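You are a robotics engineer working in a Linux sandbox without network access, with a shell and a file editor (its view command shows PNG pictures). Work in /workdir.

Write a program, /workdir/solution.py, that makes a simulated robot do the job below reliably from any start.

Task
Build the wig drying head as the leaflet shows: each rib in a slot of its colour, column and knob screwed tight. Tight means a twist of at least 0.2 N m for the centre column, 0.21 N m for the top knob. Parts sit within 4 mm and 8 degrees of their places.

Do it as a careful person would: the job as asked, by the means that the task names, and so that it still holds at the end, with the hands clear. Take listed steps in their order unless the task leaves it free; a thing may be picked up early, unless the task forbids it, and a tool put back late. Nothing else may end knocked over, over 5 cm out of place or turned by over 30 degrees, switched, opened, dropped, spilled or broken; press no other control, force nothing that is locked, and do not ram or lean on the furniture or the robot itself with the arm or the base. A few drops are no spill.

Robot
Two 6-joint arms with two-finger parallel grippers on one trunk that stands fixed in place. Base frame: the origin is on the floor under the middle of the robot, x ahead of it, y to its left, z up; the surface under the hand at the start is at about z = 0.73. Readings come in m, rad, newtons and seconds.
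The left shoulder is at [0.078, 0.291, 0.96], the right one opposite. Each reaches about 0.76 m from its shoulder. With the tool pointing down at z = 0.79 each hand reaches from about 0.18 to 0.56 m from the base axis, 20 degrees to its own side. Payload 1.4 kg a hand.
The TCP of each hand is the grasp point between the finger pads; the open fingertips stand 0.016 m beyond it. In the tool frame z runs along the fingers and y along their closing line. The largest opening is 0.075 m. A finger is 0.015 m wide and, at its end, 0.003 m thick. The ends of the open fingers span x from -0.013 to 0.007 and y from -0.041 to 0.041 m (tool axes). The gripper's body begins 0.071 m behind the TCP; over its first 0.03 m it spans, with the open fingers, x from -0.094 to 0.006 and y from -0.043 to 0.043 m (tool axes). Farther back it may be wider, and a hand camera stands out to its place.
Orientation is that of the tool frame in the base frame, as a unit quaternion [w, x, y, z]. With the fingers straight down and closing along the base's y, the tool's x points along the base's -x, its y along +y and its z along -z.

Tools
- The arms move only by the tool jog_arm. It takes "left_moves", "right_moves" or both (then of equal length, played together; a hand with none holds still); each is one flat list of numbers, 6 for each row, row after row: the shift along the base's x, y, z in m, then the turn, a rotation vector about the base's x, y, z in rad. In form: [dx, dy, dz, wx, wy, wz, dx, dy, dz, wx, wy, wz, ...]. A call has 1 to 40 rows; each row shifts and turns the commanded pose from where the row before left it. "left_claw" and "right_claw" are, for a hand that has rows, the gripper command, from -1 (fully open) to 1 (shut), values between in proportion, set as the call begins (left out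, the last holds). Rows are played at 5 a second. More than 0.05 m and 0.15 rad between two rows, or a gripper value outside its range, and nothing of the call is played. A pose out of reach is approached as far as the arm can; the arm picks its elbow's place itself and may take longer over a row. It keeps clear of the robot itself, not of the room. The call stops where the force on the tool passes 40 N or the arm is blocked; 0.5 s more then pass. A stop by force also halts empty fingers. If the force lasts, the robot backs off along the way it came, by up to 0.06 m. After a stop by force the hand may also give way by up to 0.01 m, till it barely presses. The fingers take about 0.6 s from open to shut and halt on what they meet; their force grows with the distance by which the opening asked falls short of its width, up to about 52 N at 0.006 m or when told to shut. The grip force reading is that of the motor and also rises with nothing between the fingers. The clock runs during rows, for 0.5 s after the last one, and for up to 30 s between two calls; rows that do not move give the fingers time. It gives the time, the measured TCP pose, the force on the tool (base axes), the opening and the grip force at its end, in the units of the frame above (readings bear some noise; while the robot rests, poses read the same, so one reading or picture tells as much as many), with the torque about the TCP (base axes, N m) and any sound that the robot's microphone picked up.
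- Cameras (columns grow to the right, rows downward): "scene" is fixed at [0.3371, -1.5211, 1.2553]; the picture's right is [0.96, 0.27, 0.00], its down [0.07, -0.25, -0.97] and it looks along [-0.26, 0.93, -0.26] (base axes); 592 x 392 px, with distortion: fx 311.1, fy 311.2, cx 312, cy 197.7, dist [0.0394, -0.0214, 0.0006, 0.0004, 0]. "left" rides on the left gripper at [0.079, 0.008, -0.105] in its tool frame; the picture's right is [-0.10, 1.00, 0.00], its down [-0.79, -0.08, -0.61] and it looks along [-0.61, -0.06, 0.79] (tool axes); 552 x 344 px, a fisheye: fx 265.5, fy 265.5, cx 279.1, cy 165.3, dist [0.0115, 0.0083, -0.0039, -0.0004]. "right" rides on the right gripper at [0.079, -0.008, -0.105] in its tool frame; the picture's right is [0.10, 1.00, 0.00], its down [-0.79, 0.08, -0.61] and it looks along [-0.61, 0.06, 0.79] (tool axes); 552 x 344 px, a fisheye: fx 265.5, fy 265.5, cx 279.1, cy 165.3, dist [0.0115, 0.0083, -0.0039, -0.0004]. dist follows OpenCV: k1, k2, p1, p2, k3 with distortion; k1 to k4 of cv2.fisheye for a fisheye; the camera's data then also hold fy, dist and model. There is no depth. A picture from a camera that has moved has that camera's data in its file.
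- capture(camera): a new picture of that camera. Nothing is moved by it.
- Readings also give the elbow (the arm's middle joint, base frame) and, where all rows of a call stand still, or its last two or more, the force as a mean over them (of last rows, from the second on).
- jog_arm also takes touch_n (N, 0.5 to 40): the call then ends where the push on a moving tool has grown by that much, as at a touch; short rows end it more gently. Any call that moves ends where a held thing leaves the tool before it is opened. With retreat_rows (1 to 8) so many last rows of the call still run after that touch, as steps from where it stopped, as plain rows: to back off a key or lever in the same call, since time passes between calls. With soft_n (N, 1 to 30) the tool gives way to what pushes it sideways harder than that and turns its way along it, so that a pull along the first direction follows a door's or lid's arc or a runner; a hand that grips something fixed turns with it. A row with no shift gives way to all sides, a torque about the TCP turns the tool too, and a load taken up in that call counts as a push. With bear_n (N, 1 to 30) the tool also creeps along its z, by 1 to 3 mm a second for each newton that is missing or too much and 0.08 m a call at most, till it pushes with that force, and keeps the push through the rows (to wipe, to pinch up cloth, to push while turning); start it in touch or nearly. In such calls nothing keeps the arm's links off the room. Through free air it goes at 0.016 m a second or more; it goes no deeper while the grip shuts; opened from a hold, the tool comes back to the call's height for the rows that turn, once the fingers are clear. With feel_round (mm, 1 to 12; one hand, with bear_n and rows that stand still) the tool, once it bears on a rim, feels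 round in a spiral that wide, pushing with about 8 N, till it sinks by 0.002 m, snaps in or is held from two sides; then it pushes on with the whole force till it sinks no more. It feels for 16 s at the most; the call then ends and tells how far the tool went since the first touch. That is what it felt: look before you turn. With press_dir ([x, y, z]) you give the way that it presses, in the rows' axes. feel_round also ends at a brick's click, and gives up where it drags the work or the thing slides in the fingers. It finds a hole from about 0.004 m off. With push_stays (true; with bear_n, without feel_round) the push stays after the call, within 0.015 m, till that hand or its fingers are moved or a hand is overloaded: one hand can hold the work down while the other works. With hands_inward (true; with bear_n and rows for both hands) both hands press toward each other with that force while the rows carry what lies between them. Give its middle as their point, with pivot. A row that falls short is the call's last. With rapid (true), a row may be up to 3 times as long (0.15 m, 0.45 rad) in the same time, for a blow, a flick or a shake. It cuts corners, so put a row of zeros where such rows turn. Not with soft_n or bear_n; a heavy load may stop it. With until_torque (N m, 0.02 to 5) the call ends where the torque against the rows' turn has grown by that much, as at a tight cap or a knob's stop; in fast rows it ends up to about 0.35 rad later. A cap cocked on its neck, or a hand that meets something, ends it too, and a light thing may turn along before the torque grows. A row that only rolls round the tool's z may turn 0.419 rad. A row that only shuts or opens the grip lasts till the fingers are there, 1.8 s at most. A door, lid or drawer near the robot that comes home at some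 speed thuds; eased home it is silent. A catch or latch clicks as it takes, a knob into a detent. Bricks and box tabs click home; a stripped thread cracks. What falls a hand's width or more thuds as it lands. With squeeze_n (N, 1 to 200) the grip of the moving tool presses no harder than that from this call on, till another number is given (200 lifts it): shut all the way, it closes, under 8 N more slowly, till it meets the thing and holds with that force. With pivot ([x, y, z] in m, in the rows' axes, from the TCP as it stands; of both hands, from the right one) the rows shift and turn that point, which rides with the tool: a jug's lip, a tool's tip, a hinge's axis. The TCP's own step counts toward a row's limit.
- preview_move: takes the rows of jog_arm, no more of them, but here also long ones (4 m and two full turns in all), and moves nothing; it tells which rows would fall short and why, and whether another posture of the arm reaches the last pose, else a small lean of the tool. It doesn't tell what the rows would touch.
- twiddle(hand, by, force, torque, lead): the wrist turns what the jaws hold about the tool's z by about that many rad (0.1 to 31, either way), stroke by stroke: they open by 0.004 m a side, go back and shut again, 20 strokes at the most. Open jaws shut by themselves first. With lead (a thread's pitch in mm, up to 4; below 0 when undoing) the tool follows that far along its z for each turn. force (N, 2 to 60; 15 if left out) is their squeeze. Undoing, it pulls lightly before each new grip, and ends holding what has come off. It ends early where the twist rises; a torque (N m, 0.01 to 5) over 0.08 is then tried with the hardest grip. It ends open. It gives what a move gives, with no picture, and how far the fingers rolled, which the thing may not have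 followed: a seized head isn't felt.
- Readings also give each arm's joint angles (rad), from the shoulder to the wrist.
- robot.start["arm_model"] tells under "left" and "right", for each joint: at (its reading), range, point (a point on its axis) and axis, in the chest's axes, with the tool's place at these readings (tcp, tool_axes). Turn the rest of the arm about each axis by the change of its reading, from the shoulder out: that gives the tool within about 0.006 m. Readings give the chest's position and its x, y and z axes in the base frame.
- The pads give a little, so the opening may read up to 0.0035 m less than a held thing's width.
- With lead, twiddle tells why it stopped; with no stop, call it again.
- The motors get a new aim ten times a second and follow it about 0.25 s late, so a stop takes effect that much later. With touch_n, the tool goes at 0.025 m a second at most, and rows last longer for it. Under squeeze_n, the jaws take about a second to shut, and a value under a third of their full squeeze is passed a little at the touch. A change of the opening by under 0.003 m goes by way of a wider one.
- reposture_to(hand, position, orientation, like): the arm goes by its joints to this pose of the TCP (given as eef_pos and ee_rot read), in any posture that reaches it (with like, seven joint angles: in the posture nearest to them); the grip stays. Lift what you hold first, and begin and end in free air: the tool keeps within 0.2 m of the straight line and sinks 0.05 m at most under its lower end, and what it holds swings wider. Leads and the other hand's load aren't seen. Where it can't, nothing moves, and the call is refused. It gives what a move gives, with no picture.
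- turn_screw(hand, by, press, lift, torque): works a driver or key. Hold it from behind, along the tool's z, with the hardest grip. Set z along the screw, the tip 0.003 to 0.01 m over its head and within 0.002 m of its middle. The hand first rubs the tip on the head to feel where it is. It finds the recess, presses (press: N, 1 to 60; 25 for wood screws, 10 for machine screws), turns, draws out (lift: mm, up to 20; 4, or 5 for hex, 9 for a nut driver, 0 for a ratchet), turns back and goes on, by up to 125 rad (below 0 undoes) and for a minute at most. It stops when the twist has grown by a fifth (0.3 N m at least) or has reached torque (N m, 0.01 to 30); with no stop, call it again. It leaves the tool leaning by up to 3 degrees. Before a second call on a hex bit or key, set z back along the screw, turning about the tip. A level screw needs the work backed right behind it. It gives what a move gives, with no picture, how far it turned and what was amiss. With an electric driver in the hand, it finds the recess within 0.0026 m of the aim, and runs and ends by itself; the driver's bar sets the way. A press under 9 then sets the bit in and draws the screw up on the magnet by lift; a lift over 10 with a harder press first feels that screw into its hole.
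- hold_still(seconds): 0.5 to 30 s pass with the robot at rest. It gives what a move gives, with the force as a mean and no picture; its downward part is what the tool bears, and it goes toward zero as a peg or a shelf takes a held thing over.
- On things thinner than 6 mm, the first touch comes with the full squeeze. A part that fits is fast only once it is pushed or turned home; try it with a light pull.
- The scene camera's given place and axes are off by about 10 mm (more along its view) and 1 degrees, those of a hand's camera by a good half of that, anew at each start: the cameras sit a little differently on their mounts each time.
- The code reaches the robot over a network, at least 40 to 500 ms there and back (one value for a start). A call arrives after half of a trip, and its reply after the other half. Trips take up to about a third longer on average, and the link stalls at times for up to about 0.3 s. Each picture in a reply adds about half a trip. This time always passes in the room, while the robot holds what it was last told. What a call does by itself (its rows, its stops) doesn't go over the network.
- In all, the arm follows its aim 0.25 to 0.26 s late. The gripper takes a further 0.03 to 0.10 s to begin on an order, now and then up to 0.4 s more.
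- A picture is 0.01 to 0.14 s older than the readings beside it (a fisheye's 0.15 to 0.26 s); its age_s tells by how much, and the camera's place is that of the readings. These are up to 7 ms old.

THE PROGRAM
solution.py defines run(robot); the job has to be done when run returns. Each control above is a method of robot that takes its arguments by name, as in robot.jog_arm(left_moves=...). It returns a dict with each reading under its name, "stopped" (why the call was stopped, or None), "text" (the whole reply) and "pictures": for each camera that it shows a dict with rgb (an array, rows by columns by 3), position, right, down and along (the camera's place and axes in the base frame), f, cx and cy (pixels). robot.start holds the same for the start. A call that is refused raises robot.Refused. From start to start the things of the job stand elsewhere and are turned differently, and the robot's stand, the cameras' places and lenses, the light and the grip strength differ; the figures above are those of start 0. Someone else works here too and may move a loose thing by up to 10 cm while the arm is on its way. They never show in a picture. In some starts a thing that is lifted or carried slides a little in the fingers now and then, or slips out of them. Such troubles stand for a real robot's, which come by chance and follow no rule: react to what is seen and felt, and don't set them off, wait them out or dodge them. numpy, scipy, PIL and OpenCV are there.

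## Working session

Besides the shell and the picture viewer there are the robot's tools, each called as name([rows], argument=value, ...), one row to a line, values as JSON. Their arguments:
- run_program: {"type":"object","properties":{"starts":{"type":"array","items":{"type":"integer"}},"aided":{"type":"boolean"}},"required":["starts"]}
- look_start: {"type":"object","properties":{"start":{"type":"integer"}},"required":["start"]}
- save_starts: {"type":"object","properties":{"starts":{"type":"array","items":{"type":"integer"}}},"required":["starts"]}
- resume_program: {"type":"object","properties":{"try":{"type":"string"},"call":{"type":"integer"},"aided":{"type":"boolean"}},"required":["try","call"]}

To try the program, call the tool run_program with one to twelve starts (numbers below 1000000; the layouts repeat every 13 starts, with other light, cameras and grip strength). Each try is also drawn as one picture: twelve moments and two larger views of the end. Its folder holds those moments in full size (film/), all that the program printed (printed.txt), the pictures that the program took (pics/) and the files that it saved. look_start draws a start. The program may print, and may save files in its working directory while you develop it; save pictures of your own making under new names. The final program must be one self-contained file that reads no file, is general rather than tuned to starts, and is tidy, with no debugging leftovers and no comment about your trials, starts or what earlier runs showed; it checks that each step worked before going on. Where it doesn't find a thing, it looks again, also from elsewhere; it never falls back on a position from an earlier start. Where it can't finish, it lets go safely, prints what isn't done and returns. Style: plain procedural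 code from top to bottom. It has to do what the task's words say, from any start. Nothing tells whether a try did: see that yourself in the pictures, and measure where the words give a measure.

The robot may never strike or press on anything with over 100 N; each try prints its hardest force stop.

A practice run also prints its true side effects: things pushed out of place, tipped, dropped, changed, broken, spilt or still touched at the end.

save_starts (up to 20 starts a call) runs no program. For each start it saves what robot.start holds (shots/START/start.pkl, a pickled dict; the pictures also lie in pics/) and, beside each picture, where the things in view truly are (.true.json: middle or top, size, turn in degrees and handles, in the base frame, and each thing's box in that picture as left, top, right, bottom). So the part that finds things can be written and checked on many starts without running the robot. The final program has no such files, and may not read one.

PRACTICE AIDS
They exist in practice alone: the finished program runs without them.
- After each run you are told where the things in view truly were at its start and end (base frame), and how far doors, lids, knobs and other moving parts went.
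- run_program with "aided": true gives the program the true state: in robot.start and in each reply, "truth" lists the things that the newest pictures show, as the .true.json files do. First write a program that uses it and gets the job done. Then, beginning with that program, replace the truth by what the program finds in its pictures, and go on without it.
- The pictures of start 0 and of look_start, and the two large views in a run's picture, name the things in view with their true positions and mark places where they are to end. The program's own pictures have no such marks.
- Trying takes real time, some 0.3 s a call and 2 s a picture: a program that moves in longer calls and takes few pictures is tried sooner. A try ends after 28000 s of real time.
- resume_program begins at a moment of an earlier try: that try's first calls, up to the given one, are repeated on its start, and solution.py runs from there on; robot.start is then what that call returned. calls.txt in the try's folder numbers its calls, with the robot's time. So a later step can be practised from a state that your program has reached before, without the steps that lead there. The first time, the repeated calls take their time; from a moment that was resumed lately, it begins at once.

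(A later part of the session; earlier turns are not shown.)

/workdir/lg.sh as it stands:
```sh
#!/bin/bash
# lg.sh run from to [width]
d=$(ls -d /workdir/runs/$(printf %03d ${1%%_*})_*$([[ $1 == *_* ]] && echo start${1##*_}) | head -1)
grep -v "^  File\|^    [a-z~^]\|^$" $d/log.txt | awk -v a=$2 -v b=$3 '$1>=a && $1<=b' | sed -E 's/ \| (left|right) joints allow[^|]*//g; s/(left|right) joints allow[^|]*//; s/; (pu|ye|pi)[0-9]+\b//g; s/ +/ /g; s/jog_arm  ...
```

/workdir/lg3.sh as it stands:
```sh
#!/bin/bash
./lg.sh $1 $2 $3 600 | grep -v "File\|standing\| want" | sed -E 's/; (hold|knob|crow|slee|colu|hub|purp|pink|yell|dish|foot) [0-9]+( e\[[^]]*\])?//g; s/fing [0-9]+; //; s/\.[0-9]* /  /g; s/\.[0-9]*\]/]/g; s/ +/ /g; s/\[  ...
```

```bash
cd /workdir && awk '$1>=662 && $1<=716' runs/040_start141/log.txt | grep -v "PREVIEW\|File\|^  *raise\|~~" | cut -c1-230 | head -90
```

```text
 662 1293     jog_arm l 3 [242.7  79.5 925.7] F [ 1.5  0.7 -2.7] op 16.7   left joints allow a turn about the tool's z of: [2.793, -1.571]
 662 1293 seen out of place: purple, yellow, purple
 662 1293 > take_stock
 662 1293 > check_head
 662 1293 > look_at left
 664 1296     jog_arm l 6 [ 192.2  144.6 1045.3] F [ 0.5 -0.9 -2.4] op 75.0   left joints allow a turn about the tool's z of: [2.094, -2.443]
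 665 1296 look l fing 67; dish 73 e[ 5 -4 -0]; purp 94 e[ 4 -3  0]; yell 33 e[ 4 -4  0]; pink 87 e[ 4 -5 -0]; purp 72 e[ 5 -4 -0]; hold 89; colu 69 e[ 5 -4 -0]; purp 98 e[ 5 -4 -0]; yell 92 e[ 5 -3  0]; purp 88 e[ 6 -4  0]; pink 9
 665 1296 > look_at right
 667 1303     jog_arm r 12 [ 284.8  -95.6 1054.3] F [-1.3 -2.4 -3.1] op 74.6   right joints allow a turn about the tool's z of: [2.967, -1.222]
 668 1303 look r fing 46; dish 93 e[ 5 -4 -0]; hold 84 e[ 8 -5 -1]; purp 80 e[ 4 -3  0]; yell 94 e[ 4 -4 -0]; pink 86 e[ 4 -5 -0]; purp 87 e[ 5 -4 -0]; knob 100 e[ 8 -3 -1]; colu 74 e[ 5 -4 -0]; yell 53 e[ 5 -3  0]; purp 73 e[ 6 -
 668 1303 > look_at left
 670 1308     jog_arm l 5 [ 343.5  112.8 1009.8] F [-2.3  1.1 -1.9] op 75.0   left joints allow a turn about the tool's z of: [1.222, -2.967]
 671 1308 look l fing 67; dish 91 e[ 5 -4 -0]; purp 84 e[ 4 -3  0]; yell 72 e[ 4 -4  0]; pink 95 e[ 4 -5 -0]; purp 97 e[ 5 -4 -0]; hold 99; colu 85 e[ 5 -4 -0]; purp 91 e[ 5 -4 -0]; yell 95 e[ 5 -3  0]; purp 80 e[ 6 -3  0]; pink 9
 671 1308 > look_at right
 673 1312     jog_arm r 5 [ 284.6 -189.2  969.2] F [3.5 0.1 0.8] op 74.6   right joints allow a turn about the tool's z of: [3.491, -0.873]
 674 1312 look r fing 48; foot 64 e[ 4 -4 -1]; dish 84 e[ 4 -4 -0]; hold 40 e[ 8 -5 -1]; slee 30 e[ 4 -4 -0]; purp 86 e[ 4 -3  0]; yell 90 e[ 4 -4  0]; pink 46 e[ 4 -5 -0]; purp 82 e[ 5 -4 -0]; knob 83 e[ 8 -3 -1]; hold 100; colu 
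 674 1312 LEANS [-0.1 -0.1 -0.1  0.   0.2  0.2  0.  -0.1] true [0, 0, 0, 0, 0, 0, 0, 0] unseen []
 674 1312 done 14 rib check clock 1312 cpu 450 real 2994
 674 1312 > install crown
 674 1312 > pick right crown
 676 1322     jog_arm r 12 [ 560.8 -312.6  793.2] F [-2.2  0.2  1.6] op 74.6   right joints allow a turn about the tool's z of: [2.094, -2.094]
 677 1322 look r fing 33; hold 97 e[ 1 -8 -1]; crow 98 e[ 0 -7 -1]
 678 1324     jog_arm r 2 [ 576.5 -313.8  773.3] F [-5.8  0.   1.3] op 74.6   right joints allow a turn about the tool's z of: [2.094, -2.094]
 679 1324 look r fing 34; hold 91 e[ 1 -8 -1]; crow 98 e[ 0 -7 -1]
 680 1326     jog_arm r 2 [ 585.4 -311.6  755.3] F [-4.7 -0.2  1.6] op 74.6   right joints allow a turn about the tool's z of: [2.094, -2.094]
 681 1327     jog_arm r 1 [ 586.2 -314.9  754.2] F [-4.   1.4  1.1] op 74.6   right joints allow a turn about the tool's z of: [2.094, -2.094]
 682 1328     jog_arm r 1 [ 586.4 -315.4  754.7] F [-1.9  0.3  1.2] op 60.1   right joints allow a turn about the tool's z of: [2.094, -2.094]
 683 1329     jog_arm r 1 [ 586.4 -315.4  754.7] F [-2.9  0.7  0.5] op 74.8   right joints allow a turn about the tool's z of: [2.094, -2.094]
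 684 1331     jog_arm r 3 [ 563.2 -316.8  791.7] F [ 6.8 -0.2 -1.6] op 74.8   right joints allow a turn about the tool's z of: [2.094, -2.094]
 684 1331 the fingers did not close on the crown
 684 1331 > take_stock
 684 1331 > install crown
 684 1331 > pick right crown
 686 1336     jog_arm r 5 [ 566.1 -294.4  793.3] F [-0.7 -1.5  0.7] op 74.8   right joints allow a turn about the tool's z of: [1.396, -2.618]
 687 1336 look r fing 31; hold 89 e[ 1 -8 -1]; crow 57 e[-2 -2 -1]
 688 1338     jog_arm r 2 [ 576.7 -301.8  774.5] F [-3.   0.7  1. ] op 74.8   right joints allow a turn about the tool's z of: [1.396, -2.618]
 689 1338 look r fing 30; hold 88 e[ 1 -8 -1]; crow 95 e[-1 -6 -1]
 690 1340     jog_arm r 2 [ 588.3 -310.6  755.4] F [-1.2  0.3  0. ] op 74.8   right joints allow a turn about the tool's z of: [1.571, -2.618]
 691 1341     jog_arm r 1 [ 593.  -311.3  756.9] F [-2.6 -0.5  1. ] op 0.0   right joints allow a turn about the tool's z of: [1.571, -2.618]
 692 1342     jog_arm r 1 [ 593.  -310.9  756.8] F [-1.1 -0.2  0.2] op 74.5   right joints allow a turn about the tool's z of: [1.571, -2.618]
 693 1344     jog_arm r 3 [ 571.7 -299.   794. ] F [ 4.3 -0.4 -1.6] op 74.5   right joints allow a turn about the tool's z of: [1.396, -2.618]
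 693 1344 the fingers did not close on the crown
 693 1344 > take_stock
 693 1344 > install crown
 693 1344 > pick right crown
 695 1350     jog_arm r 9 [ 573.3 -335.9  794.6] F [-7.8  1.6  1.1] op 74.5   right joints allow a turn about the tool's z of: [2.618, -1.396]
 696 1350 > lose crown
 696 1350 look r fing 36; hold 99 e[ 1 -8 -1]; crow 2 e[-1 -8 -1]
 697 1354     jog_arm r 2 [ 559.9 -343.3  813.2] F [ 6.3 -1.  -1.8] op 74.5   right joints allow a turn about the tool's z of: [2.618, -1.396]
 697 1354 > lose crown
 697 1354 the crown is not where it was
 697 1354 > take_stock
 697 1354 > look_at right
 699 1356     jog_arm r 6 [ 472.3 -297.2  984.4] F [-2.1 -0.3 -2.4] op 74.5   right joints allow a turn about the tool's z of: [2.269, -1.92]
 700 1356 look r fing 41; hold 99 e[ 1 -8 -1]
 700 1356 > look_at right
 702 1361     jog_arm r 5 [ 491.4 -446.3  982.4] F [-5.5  3.4 -2.9] op 74.5   right joints allow a turn about the tool's z of: [2.967, -1.222]
 703 1361 look r fing 44; foot 71 e[ 4 -4 -1]; dish 64 e[ 4 -4 -0]; hold 85 e[ 8 -5 -1]; slee 99 e[ 4 -4 -0]; pink 90 e[ 4 -5 -0]; purp 83 e[ 4 -4 -0]; hold 99; hub 77 e[ 4 -5 -1]; crow 86 e[-0 -7 -1]
 703 1361 > install crown
 703 1361 > pick right crown
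 705 1369     jog_arm r 13 [ 611.1 -281.   785.9] F [-5.3 -1.9  1.4] op 74.5   right joints allow a turn about the tool's z of: [0.873, -1.047]
 706 1369 look r fing 41; hold 92 e[ 2 -8 -1]; crow 75 e[ 0 -8 -1]
 707 1372     jog_arm r 3 [ 624.2 -299.   770.5] F [-9.8 -0.9  0.9] op 74.5   right joints allow a turn about the tool's z of: [0.873, -0.698]
 708 1372 look r fing 38; hold 89 e[ 2 -8 -1]; crow 61 e[ 0 -8 -1]
 709 1373     jog_arm r 2 [ 628.7 -309.2  755.1] F [-6.7  0.3  0.5] op 74.5   right joints allow a turn about the tool's z of: [0.873, -0.698]
 710 1375     jog_arm r 1 [ 633.5 -308.4  756.3] F [-3.1  0.1  1.7] op 0.2   right joints allow a turn about the tool's z of: [0.873, -0.698]
 711 1376     jog_arm r 1 [ 633.2 -308.6  755.5] F [2.  0.2 0.6] op 75.0   right joints allow a turn about the tool's z of: [0.873, -0.698]
 712 1378     jog_arm r 3 [ 618.  -282.8  785.9] F [10.2  2.7 -2. ] op 75.0   right joints allow a turn about the tool's z of: [0.873, -1.047]
 712 1378 the fingers did not close on the crown
 712 1378 > take_stock
 712 1378 > install crown
 712 1378 > pick right crown
 714 1386     jog_arm r 24 [ 613.6 -374.9  781.2] F [ 0.1 -0.2  1. ] op 75.0   right joints allow a turn about the tool's z of: [0.524, -0.698]
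 715 1386 > lose crown
 715 1386 look r fing 44; foot 91 e[ 4 -4 -1]; dish 67 e[ 4 -4 -0]; hold 80; slee 74 e[ 3 -4 -0]; purp 59 e[ 3 -3  0]; yell 84 e[ 4 -4 -0]; pink 83 e[ 4 -5 -0]; purp 70 e[ 4 -4 -0]; hold 71 e[ 2 -8 -1]; colu 59 e[ 4 -4 -0]; purp 8
 716 1392     jog_arm r 3 [ 602.9 -390.9  795.2] F [ 4.  -1.7 -1.3] op 75.0   right joints allow a turn about the tool's z of: [0.524, -0.698]
 716 1392 > lose crown
 716 1392 the crown is not where it was
 716 1392 > take_stock
 716 1392 > look_at right
```

```bash
cd /workdir && python3 - <<'EOF'
import cv2,numpy as np
d='runs/040_start141/'
ims=[cv2.imread(d+'o_%03d.jpg'%n) for n in (679,689)]
cv2.imwrite('/tmp/a.png',np.vstack(ims))
EOF
./lg3.sh 40_141 112 200 170 | head -100; for d in runs/040_* runs/037_*; do echo -n "${d: -3} "; for h in l r; do grep " look $h fing" $d/log.txt | sed -E 's/.*fing ([0-9]+).*/\1/' | sort -n | awk '{a[NR]=$1} END{printf "%s/%s/%s ", a[int(NR*.1)+1], a[int(NR/2)], a[int(NR*.9)]}'; done; echo; done
```

```text
 112 214 l 1 [311 50 803] F [-1 0 -0] op 42 
 113 215 l 3 [314 48 841] F [-1 0 -1] op 42 
 113 215 > check_seat right sleeve
 114 215 look r fing 51
 114 215 done 2 sleeve clock 215 cpu 88 real 592
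 114 215 > install hub
 114 215 > pick right hub
 116 225 r 13 [458 -166 817] F [-3 -1 0] op 52 
 117 225 look r foot 89 e[4 -4 0]; fing 13
 118 228 r 2 [464 -163 791] F [-6 -3 1] op 52 
 119 228 > lose hub
 119 228 look r foot 91 e[5 -5 0]; fing 15
 120 234 r 3 [458 -165 835] F [-0 -0 -2 ] op 52 
 120 234 > lose hub
 120 234 the hub is not where it was
 120 234 > take_stock
 120 234 > look_at right
 122 236 r 5 [347 -137 979] F [3 1 1 ] op 75 
 123 236 look r fing 52
 123 236 > look_at right
 125 244 r 7 [349 -200 935] F [4 2 2] op 75 
 126 244 look r fing 42
 126 244 > install hub
 126 244 > pick right hub
 126 244 > rest left
 128 254 l 11 [293 320 1038] F [1 -0 1] op 42 
 130 256 r 6 [472 -101 816] F [-7 -3 0] op 52 
 131 256 look r foot 81 e[5 -5 0]; fing 10
 132 259 r 2 [473 -94 791] F [0 -0 1] op 52 
 133 259 look r foot 83 e[5 -5 0]; fing 11
 134 262 r 2 [473 -93 769] F [-4 -2 0] op 52 
 135 263 r 1 [477 -92 773] F [-7 -4 1] op 52 
 136 264 r 1 [477 -92 774] F [-2 -1 0] op 0 
 137 266 r 1 [477 -92 774] F [-3 -1 0] op 51 
 138 267 r 4 [475 -100 817] F [0 0 -2] op 51 
 138 267 the fingers did not close on the hub
 138 267 > take_stock
 138 267 > install hub
 138 267 > pick right hub
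 140 276 r 13 [480 -80 819] F [-2 -0 0] op 51 
 141 276 look r hold 98 e[2 -10 -0]; fing 9
 142 278 r 2 [477 -81 794] F [2 1 0] op 51 
 143 278 look r hold 90 e[2 -10 -0]; fing 12
 144 280 r 2 [475 -81 773] F [-0 1 1] op 51 
 145 281 r 1 [476 -80 772 ] F [2 2 1] op 0 
 146 283 r 1 [476 -80 772 ] F [-2 -0 1] op 51 
 147 284 r 4 [477 -80 817] F [-0 0 -1] op 51 
 147 284 the fingers did not close on the hub
 147 284 > take_stock
 147 284 > install hub
 147 284 > pick right hub
 149 293 r 16 [480 -102 815 ] F [4 1 0] op 51 
 150 293 look r foot 85 e[4 -5 0]; fing 13
 151 297 r 3 [478 -99 792] F [1 0 1] op 51 
 152 297 look r foot 90 e[4 -5 0]; fing 15
 153 299 r 2 [480 -97 773] F [1 0 1] op 51 
 154 300 r 1 [477 -96 772] F [-3 -1 2] op 0 
 155 302 r 1 [477 -96 772] F [-4 -1 2] op 51 
 156 303 r 4 [480 -104 817] F [-1 -0 -3] op 51 
 156 303 the fingers did not close on the hub
 156 303 > take_stock
 156 303 > install hub
 156 303 > pick right hub
 158 311 r 12 [462 -85 814] F [5 2 -0] op 51 
 159 311 look r hold 94 e[2 -9 -0]; fing 16
 160 314 r 2 [470 -83 795] F [-5 -2 0] op 51 
 161 314 look r hold 92 e[2 -9 -0]; fing 15
 162 316 r 2 [469 -87 771] F [-0 -0 1] op 51 
 163 317 r 1 [472 -87 771] F [7 4 -1] op 51 
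 164 318 r 1 [470 -88 770] F [0 0 -1] op 0 
 165 319 r 1 [472 -87 771] F [3 2 -0] op 51 
 166 321 r 4 [467 -84 816] F [-1 -0 -1] op 51 
 166 321 the fingers did not close on the hub
 166 321 > take_stock
 166 321 > install hub
 166 321 > pick right hub
 168 329 r 11 [469 -126 806] F [-0 0 -0] op 51 
 169 329 look r foot 85 e[5 -5 0]; fing 9
 170 333 r 2 [465 -140 827] F [3 2 -1] op 51 
 170 333 the hub is not where it was
 170 333 > take_stock
 170 333 > install hub
 170 333 > pick right hub
 172 343 r 20 [495 -82 822] F [-5 -2 0] op 51 
 173 343 look r hold 84 e[2 -9 -0]; fing 11
 174 346 r 2 [494 -79 793] F [4 0 1] op 51 
 175 346 look r hold 76 e[2 -9 -0]; fing 12
 176 348 r 2 [494 -81 773] F [0 0 0] op 51 
 177 349 r 1 [494 -80 771] F [1 0 0] op 0 
 178 350 r 1 [492 -80 770] F [-6 -3 0] op 51 
 179 352 r 4 [493 -79 815] F [-5 -0 -1] op 51 
 179 352 the fingers did not close on the hub
 179 352 > take_stock
 179 352 > install hub
 179 352 > pick left hub
 179 352 > rest right
 181 360 r 11 [289 -319 1048] F [2 1 1] op 51 
 183 364 l 13 [482 -61 799] F [-4 2 0] op 51 
 184 364 look l fing 64
 185 366 l 2 [493 -73 782] F [0 -0 -0] op 51 
140 67/78/95 76/93/97 
141 58/72/85 36/45/49 
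142 66/79/90 74/91/98 
143 56/69/85 78/90/97 
144 47/61/81 78/93/98 
145 61/73/86 78/89/97 
146 71/79/91 80/92/98 
147 68/81/93 81/89/97 
148 69/78/86 80/92/97 
149 67/77/87 74/92/99 
150 47/64/80 73/88/96 
151 66/81/95 78/92/97 
120 66/79/89 79/92/97 
121 57/68/81 82/93/97 
122 60/75/91 77/93/98 
127 56/69/78 81/90/97 
128 61/72/86 82/91/97 
129 69/78/93 79/92/98 
132 65/78/88 84/95/98 
133 63/73/85 77/93/97 
134 51/73/83 78/90/98 
135 59/73/89 77/90/96 
136 39/68/79 81/91/97 
137 60/71/81 75/89/98 
```

View /tmp/a.png

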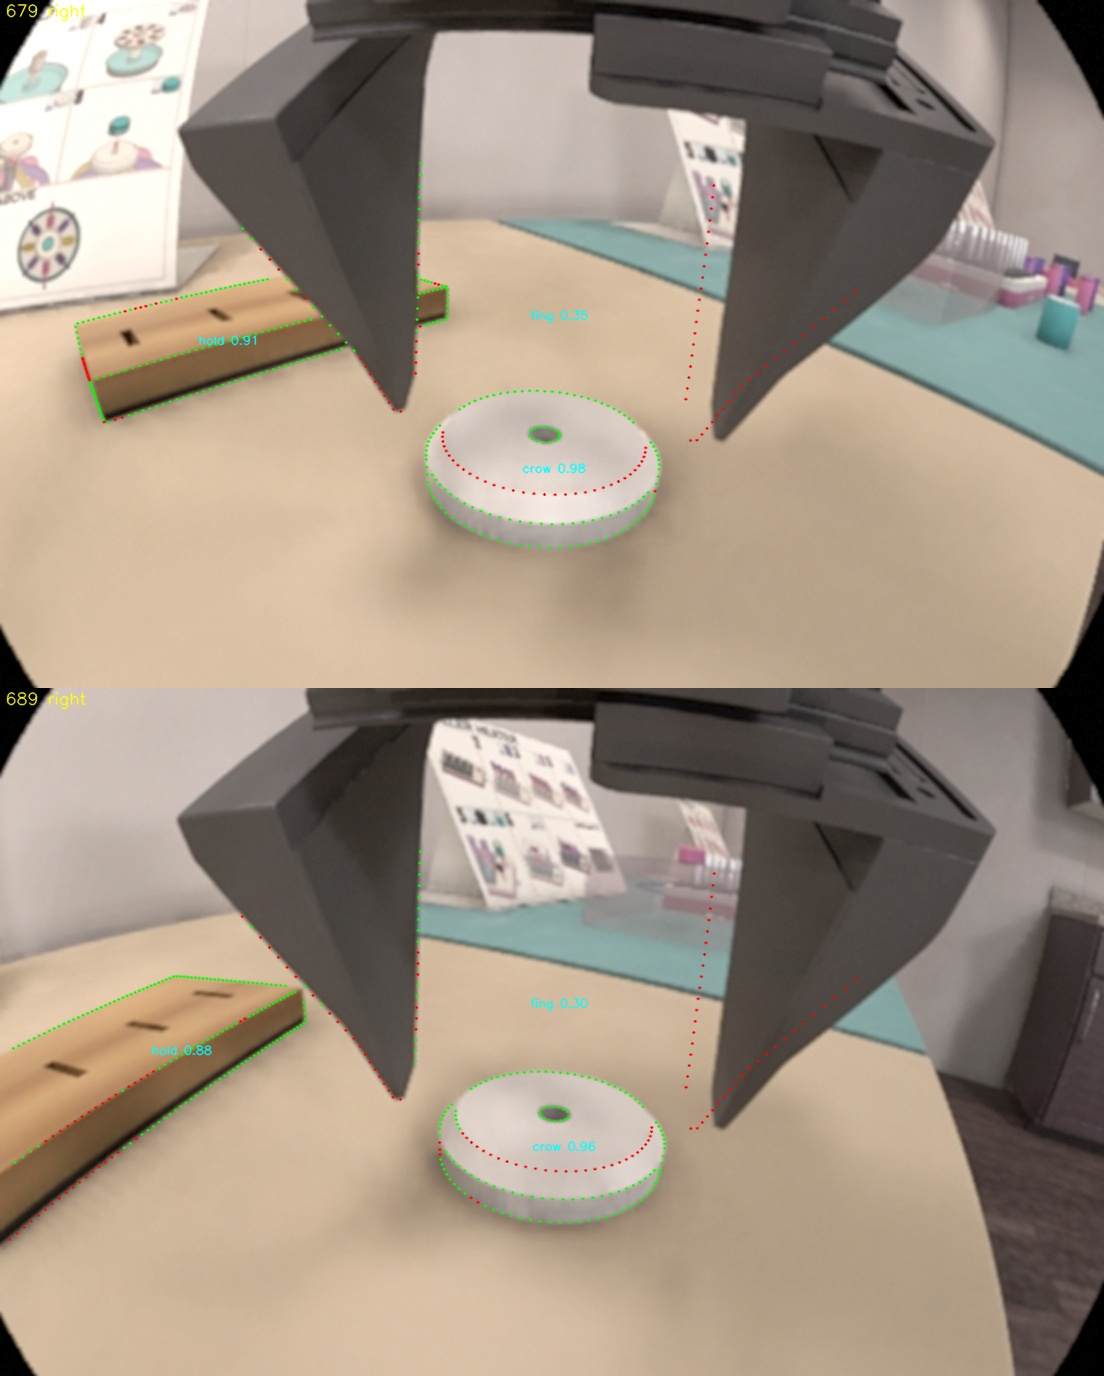

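```bash
cd /workdir && cat src/b_vision.py
```

```text
# ---------------------------------------------------------------- pictures

# log(red / green) and log(blue / green) against the table's colour, and their spread
CHROMA = {"teal": (-.85, .2, .4), "purple": (.22, .68, .24), "pink": (.62, .53, .24), "yellow": (.1, -.7, .3),
          "wood": (.18, -.19, .12), "white": (-.05, .15, .13), "black": (-.07, .19, .2)}


def blind_view(hand):
    """A hand camera's view as the filter expects it, without a picture."""
    return dict(S["lens"][hand], eye=pose(S["camera"][hand]))


def view_of(hand, picture):
    soft = cv2.GaussianBlur((picture["rgb"].astype(np.float32) / 255) ** 2.2, (0, 0), .6)
    view = dict(blind_view(hand), light=soft)
    if hand not in S["table_colour"]:
        spots = np.array([(x, y, TABLE) for x in np.arange(.3, .62, .01) for y in np.arange(-.15, .3, .01)])
        spots = spots[shows(view, spots, obstacles_to_sight())]
        S["table_colour"][hand] = np.median(sample(soft, project(view, spots)), 0) ** (1 / 2.2) + .01
    view["tint"] = np.log((soft ** (1 / 2.2) + .01) / S["table_colour"][hand])
    return view


def bend(view, angle):
    return np.polyval(list(view["k"][::-1]) + [1], angle * angle)


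def project(view, P):
    X = (P - view["eye"][:3, 3]) @ view["eye"][:3, :3]
    r = np.hypot(X[..., 0], X[..., 1]) + 1e-12
    angle = np.arctan2(r, X[..., 2])
    return X[..., :2] * (angle * bend(view, np.minimum(angle, 1.3)) / r)[..., None] * view["f"] + view["centre"]


def rays(view, uv):
    m = (uv - view["centre"]) / view["f"]
    angle = bent = norm(m, axis=-1) + 1e-12
    for _ in range(6):
        angle = bent / bend(view, angle)
    return np.c_[m * (np.sin(angle) / bent)[:, None], np.cos(angle)] @ view["eye"][:3, :3].T


def in_picture(view, uv):
    return ((uv > 3) & (uv < view["size"] - 4)).all(-1) & (norm((uv - view["centre"]) / view["f"], axis=-1) < 1.08)


def sample(image, uv):
    n = uv.size // 2
    m = np.zeros((n // 500 + 1, 500, 2), np.float32)
    m.reshape(-1, 2)[:n] = uv.reshape(-1, 2)
    values = cv2.remap(image, m, None, cv2.INTER_LINEAR, borderMode=cv2.BORDER_REPLICATE)
    return values.reshape((-1,) + image.shape[2:])[:n].reshape(uv.shape[:-1] + image.shape[2:])


def likeness(view, colour):
    """How much each pixel looks like the colour, from 0 to 1."""
    if colour not in view:
        tint = view["tint"]
        bright = np.exp(tint.mean(2))
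        red, blue = tint[..., 0] - tint[..., 1], tint[..., 2] - tint[..., 1]
        if colour == "any":
            like = np.ones_like(bright)
        elif colour == "table":
            like = np.exp(-np.hypot(red / .12, blue / .075) ** 4) * np.clip((bright - .25) / .15, 0, 1)
        else:
            if colour == "white":  # it may lie in a shadow, and is then as much darker as the table round it
                table = likeness(view, "table")
                bright /= ((cv2.blur(bright * table, (61, 61)) + .02) / (cv2.blur(table, (61, 61)) + .02)).clip(.5, 1)
            off = np.hypot(red - CHROMA[colour][0], blue - CHROMA[colour][1]) / CHROMA[colour][2]
            lit = {"black": (.75 - bright) / .25, "white": (bright - .42) / .12}.get(colour, (bright - .08) / .12)
            like = np.exp(-(off / 1.5) ** 4) * np.clip(lit, 0, 1) * (1 - likeness(view, "table"))
        view[colour] = like.astype(np.float32)
    return view[colour]


TRUNK = hull([(x, y, z) for x in (-60, 165) for y in (-430, 430) for z in (795, 850)])


def obstacles_to_sight(things=None):
    solids = [(np.eye(4), TRUNK)]
    for hand in HANDS:
        T = pose(S["tool"][hand])
        solids += [(T, p) for p in gripper_shape(S["arm"][hand]["opening"])[1]]
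    for thing in S["things"] if things is None else things:
        solids += [(pose(thing), p) for p in thing["shape"] if "planes" in p]
    return solids


def shows(view, P, solids):
    """Which points lie in the picture with nothing in front of them."""
    eye = view["eye"][:3, 3]
    seen = in_picture(view, project(view, P))
    middles = np.array([put(T, piece["middle"]) for T, piece in solids]) - eye
    radii = np.array([piece["radius"] for _, piece in solids])
    ahead = np.clip(unit(P - eye) @ middles.T, 0, norm(P - eye, axis=1)[:, None])
    close = (middles ** 2).sum(1) - 2 * ahead * (unit(P - eye) @ middles.T) + ahead ** 2 < radii ** 2
    for (T, piece), near in zip(solids, close.T):
        k = np.flatnonzero(seen & near)
        if not len(k):
            continue
        back = inv(T)
        Q, e, planes = put(back, P[k]), put(back, eye), piece["planes"]
        a, b = Q @ planes[:, :3].T + planes[:, 3], planes[:, :3] @ e + planes[:, 3]
        t = a / np.where(a == b, 1e-12, a - b)
        enter = np.maximum(np.where(b <= a, t, 0).max(1, initial=0), .002 / norm(e - Q, axis=1))
        leave = np.where(b > a, t, 1).min(1, initial=1)
        hit = enter < leave
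        if hit.any() and "grid" in piece:
            steps = int(((leave - enter) * norm(e - Q, axis=1))[hit].max() / .002) + 2
            along = np.linspace(enter[hit], leave[hit], steps, axis=1)[..., None]
            hit[hit] = (distance(piece, Q[hit, None] + along * (e - Q[hit, None])) <= 0).any(1)
        seen[k[hit]] = False
    return seen


def in_sight(view, thing):
    """The share of a thing that nothing else hides."""
    others = [t for t in S["things"] if not rides_on(t, thing)]
    points = put(pose(thing), thing["shape"][0]["edges"][::4, :3]) + UP * MM
    return shows(view, points, obstacles_to_sight(others)).mean()


def outline(view, node, shape, solids):
    """The points of a shape's edges that the view should show, with their normals in the picture."""
    T = pose(node)
    eye = put(inv(T), view["eye"][:3, 3])
    rows, colours = [], []
    for piece in (p for p in shape if "edges" in p):
        edges = [piece["edges"]]
        for a, b in piece["walls"]:
            for s in (-1, 1):
                t = np.arctan2(eye[1], eye[0]) + s * np.arccos(min(1, a[0] / np.hypot(*eye[:2])))
                n = np.array([np.cos(t), np.sin(t), 0])
                edges.append(line(n * a[0] + UP * a[1], n * b[0] + UP * b[1], n, n))
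        rows += edges
        colours += [piece["colour"]] * sum(map(len, edges))
    E = np.vstack(rows)
    P, n1, n2 = E[:, :3], E[:, 6:9], E[:, 9:12]
    far = norm(eye - P, axis=1)
    facing = np.c_[(n1 * (eye - P)).sum(1), (n2 * (eye - P)).sum(1)] / far[:, None]
    face_px = np.where(facing > 0, facing * E[:, 12:] / far[:, None] * view["f"][0], 99).min(1)
    plain = (n1 == n2).all(1)
    crease = (facing > 0).all(1) & ~plain
    weight = np.select([plain, crease, (facing > 0).any(1)], [1, .5 * (face_px > 3), np.where(face_px > 2.5, 1, .4)])
    uv = project(view, put(T, P))
    along = project(view, put(T, P + E[:, 3:6] * MM)) - uv
    outside = put(T, P + unit(n1 + n2) * .6 * MM)
    normal = unit(along)[:, ::-1] * [1, -1]
    normal *= np.sign(((project(view, outside) - uv) * normal).sum(1))[:, None]
    keep = (weight > 0) & (norm(along, axis=1) * far > .25 * MM * view["f"][0])
    weight = weight * np.minimum(1, norm(along, axis=1) * 1.5)  # points that crowd together count less
    keep[keep] = shows(view, outside[keep], solids)
    return dict(node=node, P=P[keep], normal=normal[keep], weight=weight[keep], colour=np.array(colours)[keep],
                crease=crease[keep], rim=(~crease & (np.array(colours) == colours[0]))[keep])


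def own_colour(view, edge, uv):
    """The likeness of pixels uv (one row for each edge point) to the colour of that point."""
    like = np.zeros(uv.shape[:-1])
    for colour in set(edge["colour"]):
        k = edge["colour"] == colour
        like[k] = sample(likeness(view, colour), uv[k])
    return like


def filling(view, edge, shifts):
    """For shifts of an outline in the picture: how much more its colours show inside it than outside."""
    k = np.flatnonzero(edge["rim"])[::1 + edge["rim"].sum() // 120]
    uv = project(view, put(pose(edge["node"]), edge["P"][k]))
    score = np.zeros(len(shifts))
    for depth in (-3.5, -1.2, 1.2, 3.5) if len(k) else ():
        at = (uv + depth * edge["normal"][k])[:, None] + shifts
        score -= np.sign(depth) * own_colour(view, dict(colour=edge["colour"][k]), at).mean(0) / 2
    return score


def match_roughly(view, edge, reach):
    """Aims an outline's middle at the shift in the picture at which its colours fill it best."""
    steps = np.linspace(-reach, reach, 2 * int(np.clip(reach / 1.5, 1, 30)) + 1)
    shifts = np.stack(np.meshgrid(steps, steps), -1).reshape(-1, 2)
    score = filling(view, edge, shifts) * (1 - .15 * (shifts ** 2).sum(1) / reach ** 2)
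    P = np.tile(edge["P"].sum(0) / max(len(edge["P"]), 1), (2, 1))
    return dict(node=edge["node"], P=P, normal=np.eye(2), weight=np.ones(2), good=1, score=score.max(),
                hit=project(view, put(pose(edge["node"]), P)) + shifts[np.argmax(score)])


def match(view, edge, reach):
    """Aims each point of an outline at the best step in colour along its normal."""
    uv, n = project(view, put(pose(edge["node"]), edge["P"])), edge["normal"]
    steps = np.arange(-reach - 1.5, reach + 1.6, .5)
    at = uv[:, None] + steps[:, None] * n[:, None]
    light = sum(sample(view["light"], at + k * n[:, None, ::-1] * [.7, -.7]) for k in (-1, 0, 1)) / 3
    jump = norm(light[:, 4:] - light[:, :-4], axis=-1)
    peak = (jump[:, 1:-1] >= jump[:, :-2]) & (jump[:, 1:-1] > jump[:, 2:])
    a, b = light[:, 5:-1], light[:, 1:-5]
    contrast = (norm(a - b, axis=-1) / ((a + b).mean(-1) + .006)) ** 2
    inside, outside = (own_colour(view, edge, at[:, 3:-3] + side * n[:, None]) for side in (-1.8, 1.8))
    change = (inside - outside).clip(0) * ~edge["crease"][:, None]
    good = peak * contrast / (contrast + .058 - .05 * change) * (.1 + .6 * inside + .3 * change)
    i, k = np.arange(len(uv)), np.argmax(good * np.exp(-.5 * (steps[3:-3] / reach) ** 2), 1)
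    before, top, after = jump[i, k], jump[i, k + 1], jump[i, k + 2]
    fine = .25 * (before - after) / np.minimum(before - 2 * top + after, -1e-6) * peak[i, k]
    edge["hit"], edge["good"] = uv + (steps[3:-3][k] + fine)[:, None] * n, good[i, k]


def sensitivity(view, edge):
    """An outline's pixels, and how the filter's state moves them along their normals."""
    P = put(pose(edge["node"]), edge["P"])
    uv = project(view, P)
    if "slope" not in edge:
        slope = ((project(view, P[:, None] + np.eye(3) * 1e-5) - uv[:, None]) * edge["normal"][:, None]).sum(2) / 1e-5
        twist = twist_of(edge["node"]) - twist_of(S["camera"][view["hand"]])
        edge.update(slope=np.c_[slope, cross(P, slope)], twist=twist)
    return uv, edge["slope"], edge["twist"]


def solve(view, edges, spread, robust=True):
    """One Gauss-Newton step of the filter's correction; gives the covariance after it."""
    H, g = np.zeros_like(S["P"]), np.zeros_like(S["x"])
    for edge in edges:
        uv, J, twist = sensitivity(view, edge)
        miss = edge["miss"] = ((uv - edge["hit"]) * edge["normal"]).sum(1)
        w = edge["weight"] * edge["good"] / (1 + robust * (miss / spread) ** 2) ** 2 / spread ** 2
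        w /= 1 + edge["weight"].sum() / 60  # errors of the model are shared by neighbouring points
        weighed = J.T * w
        weighed -= np.outer(weighed.sum(1), w) / (w.sum() + 1 / .15 ** 2)  # blur may swell a whole outline
        H += twist.T @ (weighed @ J) @ twist
        g += twist.T @ (weighed @ miss)
    P = np.linalg.solve(np.eye(len(g)) + S["P"] @ H, S["P"])
    S["x"] = P @ (H @ S["x"] - g)
    view["eye"] = pose(S["camera"][view["hand"]])
    return P


def fit(view, nodes, widest=90, guess=0):
    """Fits the nodes' outlines to the view. Gives them, the filter's correction and its covariance."""
    hand = view["hand"]
    S["x"] = 0 * S["x"] + guess
    view["eye"] = pose(S["camera"][hand])

    def outlines():
        solids = obstacles_to_sight()
        load = [(np.eye(4), TRUNK)] + [(pose(t), t["shape"][0]) for t in S["things"] if t is S["held"][hand]]
        found = [outline(view, n, n["shape"], solids) if "shape" in n else
                 outline(view, n, gripper_shape(S["arm"][hand]["opening"])[0], load) for n in nodes]
        return [e for e in found if e["weight"].sum() > 6]

    def unsure(edge):
        _, J, twist = sensitivity(view, edge)
        return np.sqrt(((J @ (twist @ P @ twist.T)) * J).sum(1).mean())

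    edges, rough, P = outlines(), [], S["P"]
    for edge in sorted(edges, key=lambda e: ("shape" in e["node"], -e["weight"].sum())):
        if unsure(edge) > 2.2:
            middle = match_roughly(view, edge, min(3.5 * unsure(edge), widest))
            rough += [middle] * int(middle["score"] > .2)
            P = solve(view, rough, 1.5, robust=False)
    edges = outlines() if rough else edges
    wide = [10] * int(max(map(unsure, edges), default=0) > 3)
    for reach in wide + [6, 4, 2.5, 2]:
        if reach == 2.5:
            edges = outlines()
        for edge in edges:
            match(view, edge, reach)
        for _ in range(2):
            P = solve(view, edges, max(.6, .4 * reach - .3))
    for edge in edges:
        rim = edge["weight"] * edge["rim"] + 1e-9
        edge["support"] = np.average(np.minimum(edge["good"] * 2, 1) * (np.abs(edge["miss"]) < 1.2), weights=rim)
    worth = sum(np.sum(e["weight"] * e["good"] * np.exp(-e["miss"] ** 2)) / np.sqrt(e["weight"].sum()) for e in edges)
    result = dict(edges=edges, x=S["x"], P=P, worth=worth, view=view)
    S["x"] = 0 * S["x"]
    view["eye"] = pose(S["camera"][hand])
    return result


def leak(view, edge):
    """How much of a thing's colour shows just outside its fitted outline, where there should be none."""
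    heights = edge["hit"] @ edge["normal"].T
    outermost = edge["rim"] & (np.diag(heights) > heights.max(0) - 3)
    return own_colour(view, edge, edge["hit"] + 5 * edge["normal"])[outermost].sum() / max(outermost.sum(), 1)


def foresee(hand, nodes):
    """The filter's covariance as it would be after a look at the nodes."""
    view, solids = blind_view(hand), obstacles_to_sight()
    edges = [outline(view, node, node["shape"], solids) for node in nodes]
    for edge in edges:
        edge.update(hit=project(view, put(pose(edge["node"]), edge["P"])), good=.7)
    return solve(view, [e for e in edges if e["weight"].sum() > 6], .6)


def accept(result):
    """Takes a fit over into the nodes, and notes in them how well the view bore them out."""
    for node in S["nodes"]:
        x = result["x"][node["at"]]
        if "bias" in node:
            node["bias"] = node["bias"] + x
        else:
            node["place"] = node["place"] @ frame(x[:3], rot(x[3:]))
    for edge in result["edges"]:
        edge["node"]["support"] = edge["support"]
    S["P"] = (result["P"] + result["P"].T) / 2
    result["view"]["eye"] = pose(S["camera"][result["view"]["hand"]])


def find_fingers(view):
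    """Learns from the fingers how a hand's camera sits on its mount."""
    hand = view["hand"]
    guesses = np.zeros((5, len(S["x"])))
    guesses[:, S["camera"][hand]["at"].start + 2] = np.linspace(-.012, .012, 5)
    accept(max((fit(view, [S["tool"][hand]], guess=g) for g in guesses), key=lambda result: result["worth"]))


def believe(view):
    """Corrects the filter by a view; where things fit badly, tries again with more doubt about them."""
    tool = S["tool"][view["hand"]]
    for thing in S["things"]:
        thing["support"] = None
    result = fit(view, [tool] + S["things"])
    poor = [e["node"] for e in result["edges"]
            if e["support"] < .55 and e["weight"].sum() > 25 and "shape" in e["node"]]
    if poor:
        sure = S["P"].copy()
        doubt(tool, 3, .6, add=True)
        for thing in poor:
            doubt(thing, *thing["play"], add=True)
        again = fit(view, [tool] + S["things"])
        if again["worth"] > result["worth"] + .8:
            result = again
        else:
            S["P"] = sure
    for edge in result["edges"]:
        edge["node"]["support"] = edge["support"]
    unseen = [e for e in result["edges"] if e["support"] <= .3]
    if unseen:
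        result = fit(view, [e["node"] for e in result["edges"] if e["support"] > .3])
    accept(result)
    return result["edges"] + unseen


def backing(edges, thing):
    """How well fitted outlines bear out a thing and all that it carries; None if they show too little of it."""
    family = [e for e in edges if rides_on(e["node"], thing)]
    weights = [e["weight"].sum() for e in family]
    return np.average([e["support"] for e in family], weights=weights) if family else None
```

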